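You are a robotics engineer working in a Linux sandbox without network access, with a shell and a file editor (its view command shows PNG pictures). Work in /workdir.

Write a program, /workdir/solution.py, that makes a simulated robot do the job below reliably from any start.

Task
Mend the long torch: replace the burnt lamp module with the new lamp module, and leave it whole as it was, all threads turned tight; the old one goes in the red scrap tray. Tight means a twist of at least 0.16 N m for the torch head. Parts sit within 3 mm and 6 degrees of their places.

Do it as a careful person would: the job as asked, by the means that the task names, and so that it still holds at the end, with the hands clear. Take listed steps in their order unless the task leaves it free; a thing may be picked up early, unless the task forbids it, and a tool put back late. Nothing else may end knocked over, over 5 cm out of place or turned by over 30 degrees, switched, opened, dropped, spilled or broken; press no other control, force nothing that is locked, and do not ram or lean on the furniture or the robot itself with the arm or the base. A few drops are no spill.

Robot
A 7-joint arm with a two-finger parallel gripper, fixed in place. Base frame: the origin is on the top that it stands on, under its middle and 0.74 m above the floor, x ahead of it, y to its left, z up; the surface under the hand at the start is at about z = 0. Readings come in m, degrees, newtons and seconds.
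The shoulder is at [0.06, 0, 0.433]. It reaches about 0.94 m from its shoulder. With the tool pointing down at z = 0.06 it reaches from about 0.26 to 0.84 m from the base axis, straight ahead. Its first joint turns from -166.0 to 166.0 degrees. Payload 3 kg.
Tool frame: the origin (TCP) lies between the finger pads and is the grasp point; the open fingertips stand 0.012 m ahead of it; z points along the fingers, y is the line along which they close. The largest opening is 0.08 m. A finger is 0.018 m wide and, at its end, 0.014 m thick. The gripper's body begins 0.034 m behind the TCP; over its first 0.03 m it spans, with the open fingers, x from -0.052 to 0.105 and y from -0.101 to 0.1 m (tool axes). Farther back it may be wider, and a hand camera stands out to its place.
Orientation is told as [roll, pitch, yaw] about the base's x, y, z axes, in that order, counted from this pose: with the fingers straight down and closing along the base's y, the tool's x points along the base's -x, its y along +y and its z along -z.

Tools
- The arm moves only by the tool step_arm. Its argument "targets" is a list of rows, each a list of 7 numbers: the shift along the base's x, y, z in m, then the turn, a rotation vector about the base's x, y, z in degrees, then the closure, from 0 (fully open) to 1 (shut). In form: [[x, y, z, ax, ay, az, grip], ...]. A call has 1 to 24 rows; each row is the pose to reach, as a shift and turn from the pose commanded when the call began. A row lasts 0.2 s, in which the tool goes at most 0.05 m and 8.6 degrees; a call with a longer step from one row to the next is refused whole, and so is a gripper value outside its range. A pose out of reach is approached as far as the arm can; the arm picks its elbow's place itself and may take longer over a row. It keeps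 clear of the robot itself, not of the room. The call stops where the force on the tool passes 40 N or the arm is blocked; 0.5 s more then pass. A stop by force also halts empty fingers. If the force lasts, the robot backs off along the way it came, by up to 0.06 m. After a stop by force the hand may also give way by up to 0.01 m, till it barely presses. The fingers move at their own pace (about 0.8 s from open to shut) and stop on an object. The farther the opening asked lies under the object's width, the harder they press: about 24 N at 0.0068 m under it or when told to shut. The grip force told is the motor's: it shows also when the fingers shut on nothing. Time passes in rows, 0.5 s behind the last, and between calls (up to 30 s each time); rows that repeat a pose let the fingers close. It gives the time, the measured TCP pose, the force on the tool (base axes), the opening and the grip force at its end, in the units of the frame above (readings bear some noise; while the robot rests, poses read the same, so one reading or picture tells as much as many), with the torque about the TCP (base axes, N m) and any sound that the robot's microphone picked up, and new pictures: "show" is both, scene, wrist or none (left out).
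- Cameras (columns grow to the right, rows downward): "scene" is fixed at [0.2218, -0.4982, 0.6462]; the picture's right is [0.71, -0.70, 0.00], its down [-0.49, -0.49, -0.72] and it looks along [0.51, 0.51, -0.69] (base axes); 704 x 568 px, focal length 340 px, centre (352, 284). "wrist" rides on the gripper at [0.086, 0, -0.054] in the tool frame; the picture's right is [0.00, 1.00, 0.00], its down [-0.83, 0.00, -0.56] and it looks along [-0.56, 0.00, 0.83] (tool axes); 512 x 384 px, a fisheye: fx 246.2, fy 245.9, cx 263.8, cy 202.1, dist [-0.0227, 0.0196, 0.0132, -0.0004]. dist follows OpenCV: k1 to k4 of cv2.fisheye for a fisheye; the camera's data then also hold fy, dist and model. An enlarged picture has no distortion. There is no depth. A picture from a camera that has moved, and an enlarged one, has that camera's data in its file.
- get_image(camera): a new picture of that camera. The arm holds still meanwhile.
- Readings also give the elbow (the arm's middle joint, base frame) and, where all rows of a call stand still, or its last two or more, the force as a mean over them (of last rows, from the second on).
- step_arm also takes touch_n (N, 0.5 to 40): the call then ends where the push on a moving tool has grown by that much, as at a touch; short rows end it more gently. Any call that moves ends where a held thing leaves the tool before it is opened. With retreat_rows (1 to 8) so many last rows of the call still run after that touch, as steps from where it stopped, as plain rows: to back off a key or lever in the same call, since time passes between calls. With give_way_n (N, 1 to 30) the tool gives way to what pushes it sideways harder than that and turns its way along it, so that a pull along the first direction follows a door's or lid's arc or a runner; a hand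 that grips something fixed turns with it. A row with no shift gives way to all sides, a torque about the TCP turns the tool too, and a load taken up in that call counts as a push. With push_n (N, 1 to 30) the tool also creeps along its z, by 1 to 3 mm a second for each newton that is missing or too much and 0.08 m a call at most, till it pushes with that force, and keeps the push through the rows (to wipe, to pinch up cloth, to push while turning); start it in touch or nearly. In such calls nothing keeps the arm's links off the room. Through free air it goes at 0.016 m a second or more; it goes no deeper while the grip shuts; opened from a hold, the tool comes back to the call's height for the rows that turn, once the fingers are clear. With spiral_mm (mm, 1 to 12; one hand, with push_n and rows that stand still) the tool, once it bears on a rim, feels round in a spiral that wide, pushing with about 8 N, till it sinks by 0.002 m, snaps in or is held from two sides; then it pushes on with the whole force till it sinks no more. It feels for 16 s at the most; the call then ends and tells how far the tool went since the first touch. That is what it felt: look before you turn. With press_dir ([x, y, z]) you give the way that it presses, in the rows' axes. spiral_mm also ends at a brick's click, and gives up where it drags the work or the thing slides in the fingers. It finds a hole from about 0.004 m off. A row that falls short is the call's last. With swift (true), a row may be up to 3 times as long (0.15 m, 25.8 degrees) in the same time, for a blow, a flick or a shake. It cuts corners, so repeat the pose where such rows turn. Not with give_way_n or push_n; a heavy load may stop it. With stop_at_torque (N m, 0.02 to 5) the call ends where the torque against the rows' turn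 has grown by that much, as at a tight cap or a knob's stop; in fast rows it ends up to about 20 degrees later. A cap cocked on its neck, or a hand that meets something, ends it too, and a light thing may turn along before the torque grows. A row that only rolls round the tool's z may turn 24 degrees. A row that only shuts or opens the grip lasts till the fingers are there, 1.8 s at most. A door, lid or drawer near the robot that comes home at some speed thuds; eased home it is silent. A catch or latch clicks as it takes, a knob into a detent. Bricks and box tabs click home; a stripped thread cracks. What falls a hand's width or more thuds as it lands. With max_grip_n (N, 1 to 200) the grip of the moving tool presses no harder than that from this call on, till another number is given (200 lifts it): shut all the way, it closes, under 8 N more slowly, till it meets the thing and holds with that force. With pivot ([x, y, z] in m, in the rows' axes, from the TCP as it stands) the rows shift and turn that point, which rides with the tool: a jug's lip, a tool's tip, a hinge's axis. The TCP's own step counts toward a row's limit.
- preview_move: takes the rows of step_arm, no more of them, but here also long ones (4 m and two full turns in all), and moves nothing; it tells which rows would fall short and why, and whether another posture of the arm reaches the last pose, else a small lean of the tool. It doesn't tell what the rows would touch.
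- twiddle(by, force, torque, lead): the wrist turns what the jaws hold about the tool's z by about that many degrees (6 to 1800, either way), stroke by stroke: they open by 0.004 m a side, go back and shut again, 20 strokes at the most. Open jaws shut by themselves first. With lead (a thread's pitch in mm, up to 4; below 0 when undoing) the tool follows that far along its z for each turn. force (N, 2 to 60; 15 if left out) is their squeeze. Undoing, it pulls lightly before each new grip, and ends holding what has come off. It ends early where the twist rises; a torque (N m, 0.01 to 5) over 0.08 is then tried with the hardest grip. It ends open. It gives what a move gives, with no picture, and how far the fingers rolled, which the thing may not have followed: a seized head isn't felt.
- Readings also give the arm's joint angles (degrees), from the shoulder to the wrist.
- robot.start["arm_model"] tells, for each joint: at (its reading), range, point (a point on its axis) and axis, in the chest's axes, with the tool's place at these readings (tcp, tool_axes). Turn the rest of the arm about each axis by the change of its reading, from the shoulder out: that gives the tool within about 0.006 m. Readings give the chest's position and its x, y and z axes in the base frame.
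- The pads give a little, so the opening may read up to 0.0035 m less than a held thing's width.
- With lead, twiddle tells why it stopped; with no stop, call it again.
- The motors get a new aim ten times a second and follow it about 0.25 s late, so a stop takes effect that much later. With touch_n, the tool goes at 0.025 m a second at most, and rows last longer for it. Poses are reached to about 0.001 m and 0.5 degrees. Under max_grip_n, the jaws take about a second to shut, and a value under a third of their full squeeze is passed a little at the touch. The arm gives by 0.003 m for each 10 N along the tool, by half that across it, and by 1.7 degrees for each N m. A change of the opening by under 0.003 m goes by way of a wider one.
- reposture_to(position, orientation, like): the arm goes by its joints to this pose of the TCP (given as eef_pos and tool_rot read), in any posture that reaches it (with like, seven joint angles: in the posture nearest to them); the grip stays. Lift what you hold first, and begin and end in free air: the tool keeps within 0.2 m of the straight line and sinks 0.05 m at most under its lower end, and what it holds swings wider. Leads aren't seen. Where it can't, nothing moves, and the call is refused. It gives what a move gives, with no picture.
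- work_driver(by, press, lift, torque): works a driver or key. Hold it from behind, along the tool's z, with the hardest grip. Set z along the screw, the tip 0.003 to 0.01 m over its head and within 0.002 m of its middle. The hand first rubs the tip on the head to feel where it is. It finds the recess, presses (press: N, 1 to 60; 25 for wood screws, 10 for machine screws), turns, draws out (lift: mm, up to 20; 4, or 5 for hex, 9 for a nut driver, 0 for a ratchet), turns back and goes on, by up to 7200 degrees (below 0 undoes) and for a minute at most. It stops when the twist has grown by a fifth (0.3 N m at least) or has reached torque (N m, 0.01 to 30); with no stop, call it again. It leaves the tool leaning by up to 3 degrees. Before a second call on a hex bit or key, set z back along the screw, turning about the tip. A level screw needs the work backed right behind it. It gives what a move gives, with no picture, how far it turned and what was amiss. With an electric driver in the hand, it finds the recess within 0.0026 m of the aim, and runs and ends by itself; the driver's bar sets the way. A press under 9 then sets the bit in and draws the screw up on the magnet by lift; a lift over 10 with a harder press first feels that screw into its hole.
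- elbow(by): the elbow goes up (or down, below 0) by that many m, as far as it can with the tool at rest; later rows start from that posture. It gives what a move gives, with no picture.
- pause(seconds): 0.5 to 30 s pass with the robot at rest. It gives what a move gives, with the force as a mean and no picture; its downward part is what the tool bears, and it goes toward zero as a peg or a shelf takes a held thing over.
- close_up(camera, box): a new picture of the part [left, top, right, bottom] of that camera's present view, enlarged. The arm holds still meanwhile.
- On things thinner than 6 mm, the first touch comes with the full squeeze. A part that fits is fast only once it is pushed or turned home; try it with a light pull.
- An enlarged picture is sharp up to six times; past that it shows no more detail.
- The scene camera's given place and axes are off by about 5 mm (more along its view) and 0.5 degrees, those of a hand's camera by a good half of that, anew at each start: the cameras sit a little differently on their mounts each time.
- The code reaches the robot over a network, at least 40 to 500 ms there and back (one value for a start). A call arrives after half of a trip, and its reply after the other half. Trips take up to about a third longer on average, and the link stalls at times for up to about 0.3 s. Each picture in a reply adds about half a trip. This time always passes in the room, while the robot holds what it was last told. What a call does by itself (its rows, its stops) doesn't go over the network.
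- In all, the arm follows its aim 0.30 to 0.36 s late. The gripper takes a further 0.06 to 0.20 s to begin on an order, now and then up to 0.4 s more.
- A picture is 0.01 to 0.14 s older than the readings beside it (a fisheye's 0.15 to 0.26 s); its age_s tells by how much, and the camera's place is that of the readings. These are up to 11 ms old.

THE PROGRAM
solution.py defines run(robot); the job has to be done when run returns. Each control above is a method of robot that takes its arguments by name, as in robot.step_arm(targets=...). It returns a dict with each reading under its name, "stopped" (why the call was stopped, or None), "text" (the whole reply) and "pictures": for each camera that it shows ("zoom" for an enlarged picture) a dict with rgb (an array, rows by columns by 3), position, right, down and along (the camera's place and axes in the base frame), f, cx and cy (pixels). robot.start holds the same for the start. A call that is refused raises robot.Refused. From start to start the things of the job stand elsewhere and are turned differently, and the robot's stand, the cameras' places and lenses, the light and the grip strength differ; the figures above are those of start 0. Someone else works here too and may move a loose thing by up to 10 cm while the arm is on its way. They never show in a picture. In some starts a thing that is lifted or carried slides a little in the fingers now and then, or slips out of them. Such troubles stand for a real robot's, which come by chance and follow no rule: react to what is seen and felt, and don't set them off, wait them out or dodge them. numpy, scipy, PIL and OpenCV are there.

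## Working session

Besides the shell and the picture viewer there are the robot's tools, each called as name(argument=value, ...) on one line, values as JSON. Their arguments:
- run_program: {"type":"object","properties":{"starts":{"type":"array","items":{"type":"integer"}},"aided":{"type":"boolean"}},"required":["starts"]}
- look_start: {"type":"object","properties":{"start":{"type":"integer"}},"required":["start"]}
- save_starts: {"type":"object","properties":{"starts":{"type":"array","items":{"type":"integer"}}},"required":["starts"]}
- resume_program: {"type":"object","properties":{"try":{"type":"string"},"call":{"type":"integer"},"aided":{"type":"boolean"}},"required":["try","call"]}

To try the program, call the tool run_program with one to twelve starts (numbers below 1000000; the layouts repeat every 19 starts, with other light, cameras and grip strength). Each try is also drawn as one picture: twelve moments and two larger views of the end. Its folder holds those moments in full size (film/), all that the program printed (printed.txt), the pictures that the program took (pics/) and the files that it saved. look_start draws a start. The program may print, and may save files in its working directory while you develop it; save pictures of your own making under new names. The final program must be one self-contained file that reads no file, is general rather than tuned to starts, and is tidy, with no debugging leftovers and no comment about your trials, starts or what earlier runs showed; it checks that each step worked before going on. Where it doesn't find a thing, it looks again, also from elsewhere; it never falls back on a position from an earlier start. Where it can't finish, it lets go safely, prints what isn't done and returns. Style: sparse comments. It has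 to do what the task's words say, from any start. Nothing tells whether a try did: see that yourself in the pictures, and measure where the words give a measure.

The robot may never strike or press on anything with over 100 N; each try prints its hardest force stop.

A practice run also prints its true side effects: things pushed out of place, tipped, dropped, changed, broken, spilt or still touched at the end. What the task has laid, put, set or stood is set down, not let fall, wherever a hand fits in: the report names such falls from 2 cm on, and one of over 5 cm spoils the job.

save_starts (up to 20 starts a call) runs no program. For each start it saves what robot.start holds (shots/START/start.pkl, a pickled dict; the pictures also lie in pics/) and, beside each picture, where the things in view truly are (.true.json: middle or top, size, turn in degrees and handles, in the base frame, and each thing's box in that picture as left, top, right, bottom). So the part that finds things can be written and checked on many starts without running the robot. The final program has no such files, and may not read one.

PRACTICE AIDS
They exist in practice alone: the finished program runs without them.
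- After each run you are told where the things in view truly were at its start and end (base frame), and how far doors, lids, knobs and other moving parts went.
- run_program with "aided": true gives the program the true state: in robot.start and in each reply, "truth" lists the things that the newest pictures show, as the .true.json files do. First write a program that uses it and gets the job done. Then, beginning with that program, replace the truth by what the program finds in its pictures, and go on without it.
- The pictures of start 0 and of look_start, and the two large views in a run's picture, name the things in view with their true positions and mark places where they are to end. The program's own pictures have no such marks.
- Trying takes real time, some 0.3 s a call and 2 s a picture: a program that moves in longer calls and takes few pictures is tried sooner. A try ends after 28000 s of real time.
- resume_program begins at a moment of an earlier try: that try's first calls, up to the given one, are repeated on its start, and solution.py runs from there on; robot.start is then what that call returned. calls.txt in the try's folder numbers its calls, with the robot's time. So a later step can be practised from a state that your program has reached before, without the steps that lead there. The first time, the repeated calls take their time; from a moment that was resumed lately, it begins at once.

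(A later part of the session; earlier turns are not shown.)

View /workdir/v/s.png

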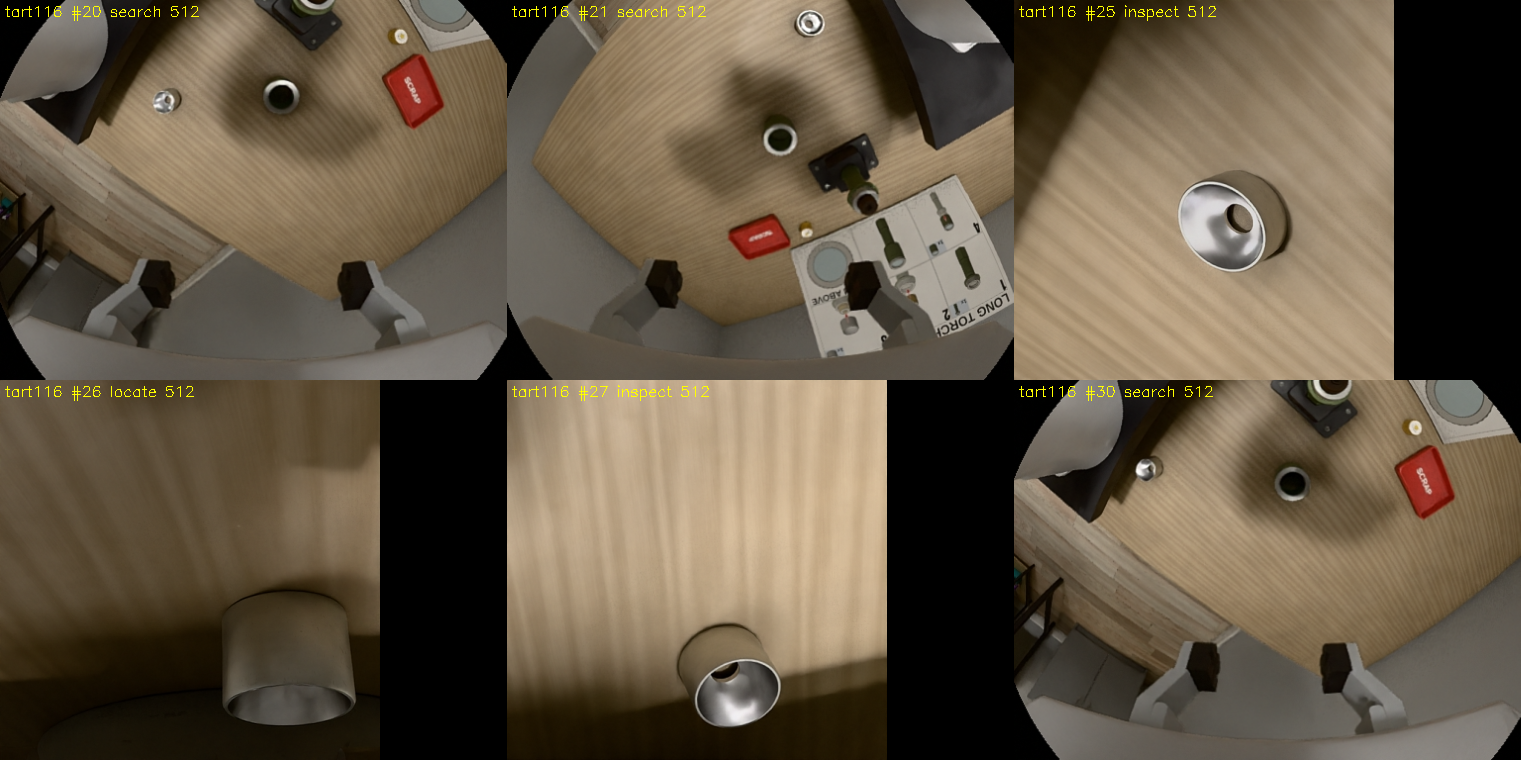

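```bash
cd /workdir; dev/build.sh; cp dev/final.py dev/final_034.py; mkdir -p dev/v034; cp dev/a_core.py dev/b_view.py dev/b2_find.py dev/d_job.py dev/z_dev.py dev/v034/; awk 'length>120' solution.py; grep -nE "open\(['\"]|pickle|truth|FORCE" solution.py; diff dev/final_027.py solution.py; python3 -m pyflakes solution.py 2>&1 | head
```

```text
1548 /workdir/solution.py
20c20
< BODY_RADIUS = 0.18
---
> BODY_RADIUS = 0.13
561c561
< def torch_candidates(views):
---
> def torch_candidates(views, near, reach):
570,572c570,572
<     places = around((0, 0), 0.88, 0.007, [0])
<     places = places[on_table(places)]
<     return [(place[:2], value) for place, value in peaks(places, scores(score, places), 0.05, 4)]
---
>     places = around(near, reach, 0.007, [0])
>     places = places[on_table(places) & (np.linalg.norm(places[:, :2] - near, axis=1) < reach)]
>     return [place[:2] for place, _ in peaks(places, scores(score, places), 0.05, 4)]
951,953c951,953
<                 room = min(room, hand[..., 2].min() + 0.012, clearance(hand, obstacles))
<                 from_body = np.linalg.norm((hand - self.kinematics.shoulder)[..., :2], axis=-1).min()
<                 if room <= best_room or hand[..., 2].min() < 0.005 or from_body < BODY_RADIUS:
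---
>                 from_body = np.linalg.norm((hand - self.kinematics.shoulder)[..., :2], axis=-1).min() - BODY_RADIUS
>                 room = min(room, hand[..., 2].min() + 0.012, clearance(hand, obstacles), 0.4 * from_body)
>                 if room <= best_room or hand[..., 2].min() < 0.005:
1026a1027,1028
>         """Looks at the likeliest places near the hand, and then all round."""
>         here = self.arm.position[:2]
1028,1029c1030,1031
<         sweep = [0.55 * heading(angle)[:2] for angle in (0, 40, -40, 80, -80, 120, -120)]
<         for xy in [xy for xy, _ in torch_candidates(views)[:2]] + sweep:
---
>         sweep = [0.48 * heading(self.radial(here) + turn)[:2] for turn in (0, 35, 70, -35, -70, -105, 105)]
>         for xy in torch_candidates(views, here, 0.45)[:2] + sweep:
1031c1033,1036
<             self.travel(Approach(at(lookout, LOOKOUT + 0.02), self.radial(xy)))
---
>             try:
>                 self.travel(Approach(at(lookout, LOOKOUT + 0.02), self.radial(xy)))
>             except Failure:
>                 continue
1033c1038
<             for guess, _ in torch_candidates(views):
---
>             for guess in torch_candidates(views, xy, 0.45):
python3.13: No module named pyflakes
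```

run_program(starts=[5000,5001,5002,5003,5004,5005,5006,5007,5008,5009,5010,5011])

```text
start 5000: the program ran to its end; ended at 679 s after 369 calls; force stops 0; side effects: none; picture: runs/034_start5000/film.png
truly, at the start (base frame, m): lamp module middle [0.651, 0.362, 0.012], turned -55.0 degrees; reflector middle [0.384, 0.32, 0.146], turned 0.0 degrees; torch head middle [0.384, 0.32, 0.14], turned 0.0 degrees; burnt lamp module middle [0.384, 0.32, 0.128], turned 0.0 degrees; scrap tray top [0.398, 0.214, 0.004], turned -145.0 degrees; long torch body middle [0.384, 0.32, 0.066], turned 0.0 degrees; red scrap tray middle [0.398, 0.214, 0.011], turned -145.0 degrees; leaflet middle [0.5, 0.514, 0.133], turned -1.0 degrees
truly, at the end (base frame, m): lamp module middle [0.385, 0.32, 0.128], turned 134.0 degrees; reflector middle [0.385, 0.32, 0.146], turned 88.0 degrees; torch head middle [0.384, 0.32, 0.14], turned 82.0 degrees; burnt lamp module middle [0.398, 0.214, 0.016], turned 21.0 degrees; scrap tray top [0.398, 0.214, 0.004], turned -145.0 degrees; long torch body middle [0.384, 0.32, 0.066], turned -3.0 degrees; leaflet middle [0.5, 0.514, 0.133], turned -1.0 degrees; red scrap tray middle [0.398, 0.214, 0.011], turned -145.0 degrees
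The new lamp module has slipped out of the fingers; looking for it.
The torch head has slipped out of the fingers; looking for it.
The torch is mended.

start 5001: the program ran to its end; ended at 462 s after 259 calls; force stops 0; side effects: none; picture: runs/034_start5001/film.png
truly, at the start (base frame, m): lamp module middle [0.546, -0.133, 0.012], turned -171.0 degrees; reflector middle [0.356, -0.045, 0.146], turned -45.0 degrees; torch head middle [0.356, -0.045, 0.14], turned -45.0 degrees; scrap tray top [0.359, -0.21, 0.004], turned 63.0 degrees; leaflet middle [0.445, 0.139, 0.133], turned -40.0 degrees; long torch body middle [0.356, -0.045, 0.066], turned -45.0 degrees; yellow collar bit middle [0.114, 0.346, 0.033], turned -45.0 degrees
truly, at the end (base frame, m): lamp module middle [0.356, -0.045, 0.128], turned -170.0 degrees; reflector middle [0.356, -0.045, 0.146], turned -34.0 degrees; torch head middle [0.356, -0.045, 0.14], turned -79.0 degrees; burnt lamp module middle [0.359, -0.208, 0.016], turned -67.0 degrees; scrap tray top [0.359, -0.21, 0.004], turned 63.0 degrees; long torch body middle [0.356, -0.045, 0.066], turned -49.0 degrees; leaflet middle [0.445, 0.139, 0.133], turned -40.0 degrees; red scrap tray middle [0.359, -0.21, 0.011], turned 63.0 degrees
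The torch is mended.

start 5002: the program ran to its end; ended at 496 s after 290 calls; force stops 0; side effects: none; picture: runs/034_start5002/film.png
truly, at the start (base frame, m): lamp module middle [0.106, 0.335, 0.012], turned 78.0 degrees; reflector middle [0.045, 0.427, 0.146], turned 45.0 degrees; torch head middle [0.045, 0.427, 0.14], turned 45.0 degrees; burnt lamp module middle [0.045, 0.427, 0.128], turned 45.0 degrees; scrap tray top [0.194, 0.513, 0.004], turned -68.0 degrees; long torch body middle [0.045, 0.427, 0.066], turned 45.0 degrees; red scrap tray middle [0.194, 0.513, 0.011], turned -68.0 degrees; leaflet middle [-0.069, 0.664, 0.133], turned 42.0 degrees
truly, at the end (base frame, m): lamp module middle [0.045, 0.428, 0.128], turned -37.0 degrees; reflector middle [0.045, 0.428, 0.146], turned 59.0 degrees; torch head middle [0.045, 0.427, 0.14], turned -134.0 degrees; burnt lamp module middle [0.193, 0.512, 0.016], turned -27.0 degrees; scrap tray top [0.194, 0.513, 0.004], turned -68.0 degrees; long torch body middle [0.045, 0.427, 0.066], turned 43.0 degrees; leaflet middle [-0.069, 0.664, 0.133], turned 42.0 degrees; red scrap tray middle [0.194, 0.513, 0.011], turned -68.0 degrees
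The torch head has slipped out of the fingers; looking for it.
The torch is mended.

start 5003: the program ran to its end; ended at 414 s after 257 calls; force stops 0; side effects: none; picture: runs/034_start5003/film.png
truly, at the start (base frame, m): lamp module middle [0.446, 0.248, 0.012], turned -48.0 degrees; reflector middle [0.434, 0.32, 0.146], turned 0.0 degrees; torch head middle [0.434, 0.32, 0.14], turned 0.0 degrees; burnt lamp module middle [0.434, 0.32, 0.128], turned 0.0 degrees; scrap tray top [0.712, 0.351, 0.004], turned 23.0 degrees; long torch body middle [0.434, 0.32, 0.066], turned 0.0 degrees
truly, at the end (base frame, m): lamp module middle [0.434, 0.32, 0.128], turned -25.0 degrees; reflector middle [0.435, 0.32, 0.146], turned 12.0 degrees; torch head middle [0.434, 0.32, 0.14], turned 49.0 degrees; burnt lamp module middle [0.708, 0.347, 0.016], turned 16.0 degrees; scrap tray top [0.712, 0.351, 0.004], turned 23.0 degrees; long torch body middle [0.434, 0.32, 0.066], turned -4.0 degrees; leaflet middle [0.427, 0.565, 0.133], turned -1.0 degrees; red scrap tray middle [0.712, 0.351, 0.011], turned 23.0 degrees
The torch is mended.

start 5004: the program ran to its end; ended at 428 s after 238 calls; force stops 0; side effects: none; picture: runs/034_start5004/film.png
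truly, at the start (base frame, m): lamp module middle [0.615, -0.15, 0.012], turned 52.0 degrees; reflector middle [0.498, -0.045, 0.146], turned -45.0 degrees; torch head middle [0.498, -0.045, 0.14], turned -45.0 degrees; scrap tray top [0.488, -0.234, 0.004], turned -37.0 degrees; long torch body middle [0.498, -0.045, 0.066], turned -45.0 degrees; red scrap tray middle [0.488, -0.234, 0.011], turned -37.0 degrees
truly, at the end (base frame, m): lamp module middle [0.498, -0.045, 0.128], turned 69.0 degrees; reflector middle [0.498, -0.045, 0.146], turned 48.0 degrees; torch head middle [0.498, -0.045, 0.14], turned -73.0 degrees; burnt lamp module middle [0.489, -0.233, 0.016], turned -44.0 degrees; scrap tray top [0.488, -0.235, 0.004], turned -37.0 degrees; long torch body middle [0.498, -0.045, 0.066], turned -49.0 degrees; leaflet middle [0.681, 0.09, 0.133], turned -37.0 degrees; red scrap tray middle [0.488, -0.235, 0.011], turned -37.0 degrees
The torch is mended.

start 5005: the program ran to its end; ended at 462 s after 263 calls; force stops 0; side effects: none; picture: runs/034_start5005/film.png
truly, at the start (base frame, m): lamp module middle [0.074, -0.284, 0.012], turned -173.0 degrees; reflector middle [0.22, -0.284, 0.146], turned -90.0 degrees; torch head middle [0.22, -0.284, 0.14], turned -90.0 degrees; burnt lamp module middle [0.22, -0.284, 0.128], turned -90.0 degrees; scrap tray top [0.244, -0.411, 0.004], turned -111.0 degrees; leaflet middle [0.466, -0.243, 0.133], turned -93.0 degrees; long torch body middle [0.22, -0.284, 0.066], turned -90.0 degrees; red scrap tray middle [0.244, -0.411, 0.011], turned -111.0 degrees
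truly, at the end (base frame, m): lamp module middle [0.22, -0.284, 0.128], turned -144.0 degrees; reflector middle [0.22, -0.284, 0.146], turned -78.0 degrees; torch head middle [0.22, -0.284, 0.14], turned -122.0 degrees; burnt lamp module middle [0.244, -0.411, 0.016], turned -92.0 degrees; scrap tray top [0.244, -0.411, 0.004], turned -111.0 degrees; long torch body middle [0.22, -0.284, 0.066], turned -94.0 degrees; leaflet middle [0.466, -0.243, 0.133], turned -93.0 degrees; red scrap tray middle [0.244, -0.411, 0.011], turned -111.0 degrees
The torch is mended.

start 5006: the program ran to its end; ended at 436 s after 237 calls; force stops 0; side effects: none; picture: runs/034_start5006/film.png
truly, at the start (base frame, m): lamp module middle [0.456, 0.301, 0.012], turned 18.0 degrees; reflector middle [0.384, 0.22, 0.146], turned 0.0 degrees; torch head middle [0.384, 0.22, 0.14], turned 0.0 degrees; burnt lamp module middle [0.384, 0.22, 0.128], turned 0.0 degrees; scrap tray top [0.53, 0.142, 0.004], turned 147.0 degrees; leaflet middle [0.35, 0.461, 0.133], turned 1.0 degrees; long torch body middle [0.384, 0.22, 0.066], turned 0.0 degrees
truly, at the end (base frame, m): lamp module middle [0.384, 0.22, 0.128], turned 9.0 degrees; reflector middle [0.384, 0.219, 0.146], turned -138.0 degrees; torch head middle [0.384, 0.22, 0.14], turned -10.0 degrees; burnt lamp module middle [0.529, 0.144, 0.016], turned -13.0 degrees; scrap tray top [0.53, 0.142, 0.004], turned 147.0 degrees; long torch body middle [0.384, 0.22, 0.066], turned -3.0 degrees; leaflet middle [0.35, 0.461, 0.133], turned 1.0 degrees; red scrap tray middle [0.53, 0.142, 0.011], turned 147.0 degrees
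The torch is mended.

start 5007: the program ran to its end; ended at 519 s after 279 calls; force stops 0; side effects: none; picture: runs/034_start5007/film.png
truly, at the start (base frame, m): lamp module middle [0.282, 0.387, 0.012], turned 12.0 degrees; reflector middle [0.234, 0.32, 0.146], turned 0.0 degrees; torch head middle [0.234, 0.32, 0.14], turned 0.0 degrees; burnt lamp module middle [0.234, 0.32, 0.128], turned 0.0 degrees; scrap tray top [0.466, 0.297, 0.004], turned -154.0 degrees; long torch body middle [0.234, 0.32, 0.066], turned 0.0 degrees; leaflet middle [0.276, 0.561, 0.133], turned -4.0 degrees; red scrap tray middle [0.466, 0.297, 0.011], turned -154.0 degrees
truly, at the end (base frame, m): lamp module middle [0.234, 0.32, 0.128], turned 7.0 degrees; reflector middle [0.234, 0.32, 0.146], turned 7.0 degrees; torch head middle [0.234, 0.32, 0.14], turned -8.0 degrees; burnt lamp module middle [0.465, 0.299, 0.016], turned -2.0 degrees; scrap tray top [0.466, 0.297, 0.004], turned -154.0 degrees; long torch body middle [0.234, 0.32, 0.066], turned -4.0 degrees; leaflet middle [0.276, 0.561, 0.133], turned -4.0 degrees; red scrap tray middle [0.466, 0.297, 0.011], turned -154.0 degrees
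The torch is mended.

start 5008: the program ran to its end; ended at 453 s after 266 calls; force stops 0; side effects: none; picture: runs/034_start5008/film.png
truly, at the start (base frame, m): lamp module middle [0.483, -0.089, 0.012], turned 177.0 degrees; reflector middle [0.427, -0.116, 0.146], turned -45.0 degrees; torch head middle [0.427, -0.116, 0.14], turned -45.0 degrees; burnt lamp module middle [0.427, -0.116, 0.128], turned -45.0 degrees; scrap tray top [0.544, -0.188, 0.004], turned -10.0 degrees; long torch body middle [0.427, -0.116, 0.066], turned -45.0 degrees; red scrap tray middle [0.544, -0.188, 0.011], turned -10.0 degrees; leaflet middle [0.65, 0.004, 0.133], turned -48.0 degrees
truly, at the end (base frame, m): lamp module middle [0.427, -0.116, 0.128], turned 125.0 degrees; reflector middle [0.427, -0.117, 0.146], turned -23.0 degrees; torch head middle [0.427, -0.116, 0.14], turned -56.0 degrees; burnt lamp module middle [0.543, -0.189, 0.016], turned -127.0 degrees; scrap tray top [0.544, -0.188, 0.004], turned -10.0 degrees; long torch body middle [0.427, -0.116, 0.066], turned -48.0 degrees; leaflet middle [0.65, 0.004, 0.133], turned -48.0 degrees; red scrap tray middle [0.544, -0.188, 0.011], turned -10.0 degrees
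The reflector has slipped out of the fingers; looking for it.
The torch is mended.

start 5009: the program ran to its end; ended at 419 s after 251 calls; force stops 0; side effects: none; picture: runs/034_start5009/film.png
truly, at the start (base frame, m): lamp module middle [0.281, -0.388, 0.012], turned 156.0 degrees; reflector middle [0.27, -0.284, 0.146], turned -90.0 degrees; torch head middle [0.27, -0.284, 0.14], turned -90.0 degrees; scrap tray top [0.288, -0.499, 0.004], turned 43.0 degrees; long torch body middle [0.27, -0.284, 0.066], turned -90.0 degrees; red scrap tray middle [0.288, -0.499, 0.011], turned 43.0 degrees
truly, at the end (base frame, m): lamp module middle [0.27, -0.284, 0.128], turned 85.0 degrees; reflector middle [0.27, -0.283, 0.146], turned 29.0 degrees; torch head middle [0.27, -0.284, 0.14], turned -104.0 degrees; burnt lamp module middle [0.287, -0.496, 0.016], turned -98.0 degrees; scrap tray top [0.288, -0.5, 0.004], turned 43.0 degrees; long torch body middle [0.27, -0.284, 0.066], turned -94.0 degrees; leaflet middle [0.494, -0.312, 0.133], turned -92.0 degrees; red scrap tray middle [0.288, -0.5, 0.011], turned 43.0 degrees
The torch is mended.

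start 5010: the program ran to its end; ended at 499 s after 272 calls; force stops 0; side effects: none; picture: runs/034_start5010/film.png
truly, at the start (base frame, m): lamp module middle [0.369, 0.403, 0.012], turned -80.0 degrees; reflector middle [0.334, 0.32, 0.146], turned 0.0 degrees; torch head middle [0.334, 0.32, 0.14], turned 0.0 degrees; burnt lamp module middle [0.334, 0.32, 0.128], turned 0.0 degrees; scrap tray top [0.411, 0.18, 0.004], turned -74.0 degrees; leaflet middle [0.426, 0.543, 0.133], turned 2.0 degrees; long torch body middle [0.334, 0.32, 0.066], turned 0.0 degrees
truly, at the end (base frame, m): lamp module middle [0.334, 0.32, 0.128], turned -96.0 degrees; reflector middle [0.335, 0.319, 0.146], turned 15.0 degrees; torch head middle [0.334, 0.32, 0.14], turned -31.0 degrees; burnt lamp module middle [0.411, 0.181, 0.016], turned -29.0 degrees; scrap tray top [0.411, 0.18, 0.004], turned -74.0 degrees; long torch body middle [0.334, 0.32, 0.066], turned -4.0 degrees; leaflet middle [0.426, 0.543, 0.133], turned 2.0 degrees; red scrap tray middle [0.411, 0.18, 0.011], turned -74.0 degrees
The torch is mended.

start 5011: the program ran to its end; ended at 457 s after 244 calls; force stops 0; side effects: none; picture: runs/034_start5011/film.png
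truly, at the start (base frame, m): lamp module middle [0.428, 0.192, 0.012], turned 65.0 degrees; reflector middle [0.334, 0.32, 0.146], turned 0.0 degrees; torch head middle [0.334, 0.32, 0.14], turned 0.0 degrees; burnt lamp module middle [0.334, 0.32, 0.128], turned 0.0 degrees; scrap tray top [0.545, 0.267, 0.004], turned 28.0 degrees; red scrap tray middle [0.545, 0.267, 0.011], turned 28.0 degrees; long torch body middle [0.334, 0.32, 0.066], turned 0.0 degrees; leaflet middle [0.401, 0.574, 0.133], turned -2.0 degrees
truly, at the end (base frame, m): lamp module middle [0.334, 0.319, 0.128], turned 94.0 degrees; reflector middle [0.334, 0.319, 0.146], turned 11.0 degrees; torch head middle [0.334, 0.32, 0.14], turned 164.0 degrees; burnt lamp module middle [0.544, 0.267, 0.016], turned 13.0 degrees; scrap tray top [0.545, 0.267, 0.004], turned 28.0 degrees; long torch body middle [0.334, 0.32, 0.066], turned -4.0 degrees; leaflet middle [0.401, 0.574, 0.133], turned -2.0 degrees; red scrap tray middle [0.545, 0.267, 0.011], turned 28.0 degrees
The torch is mended.
```

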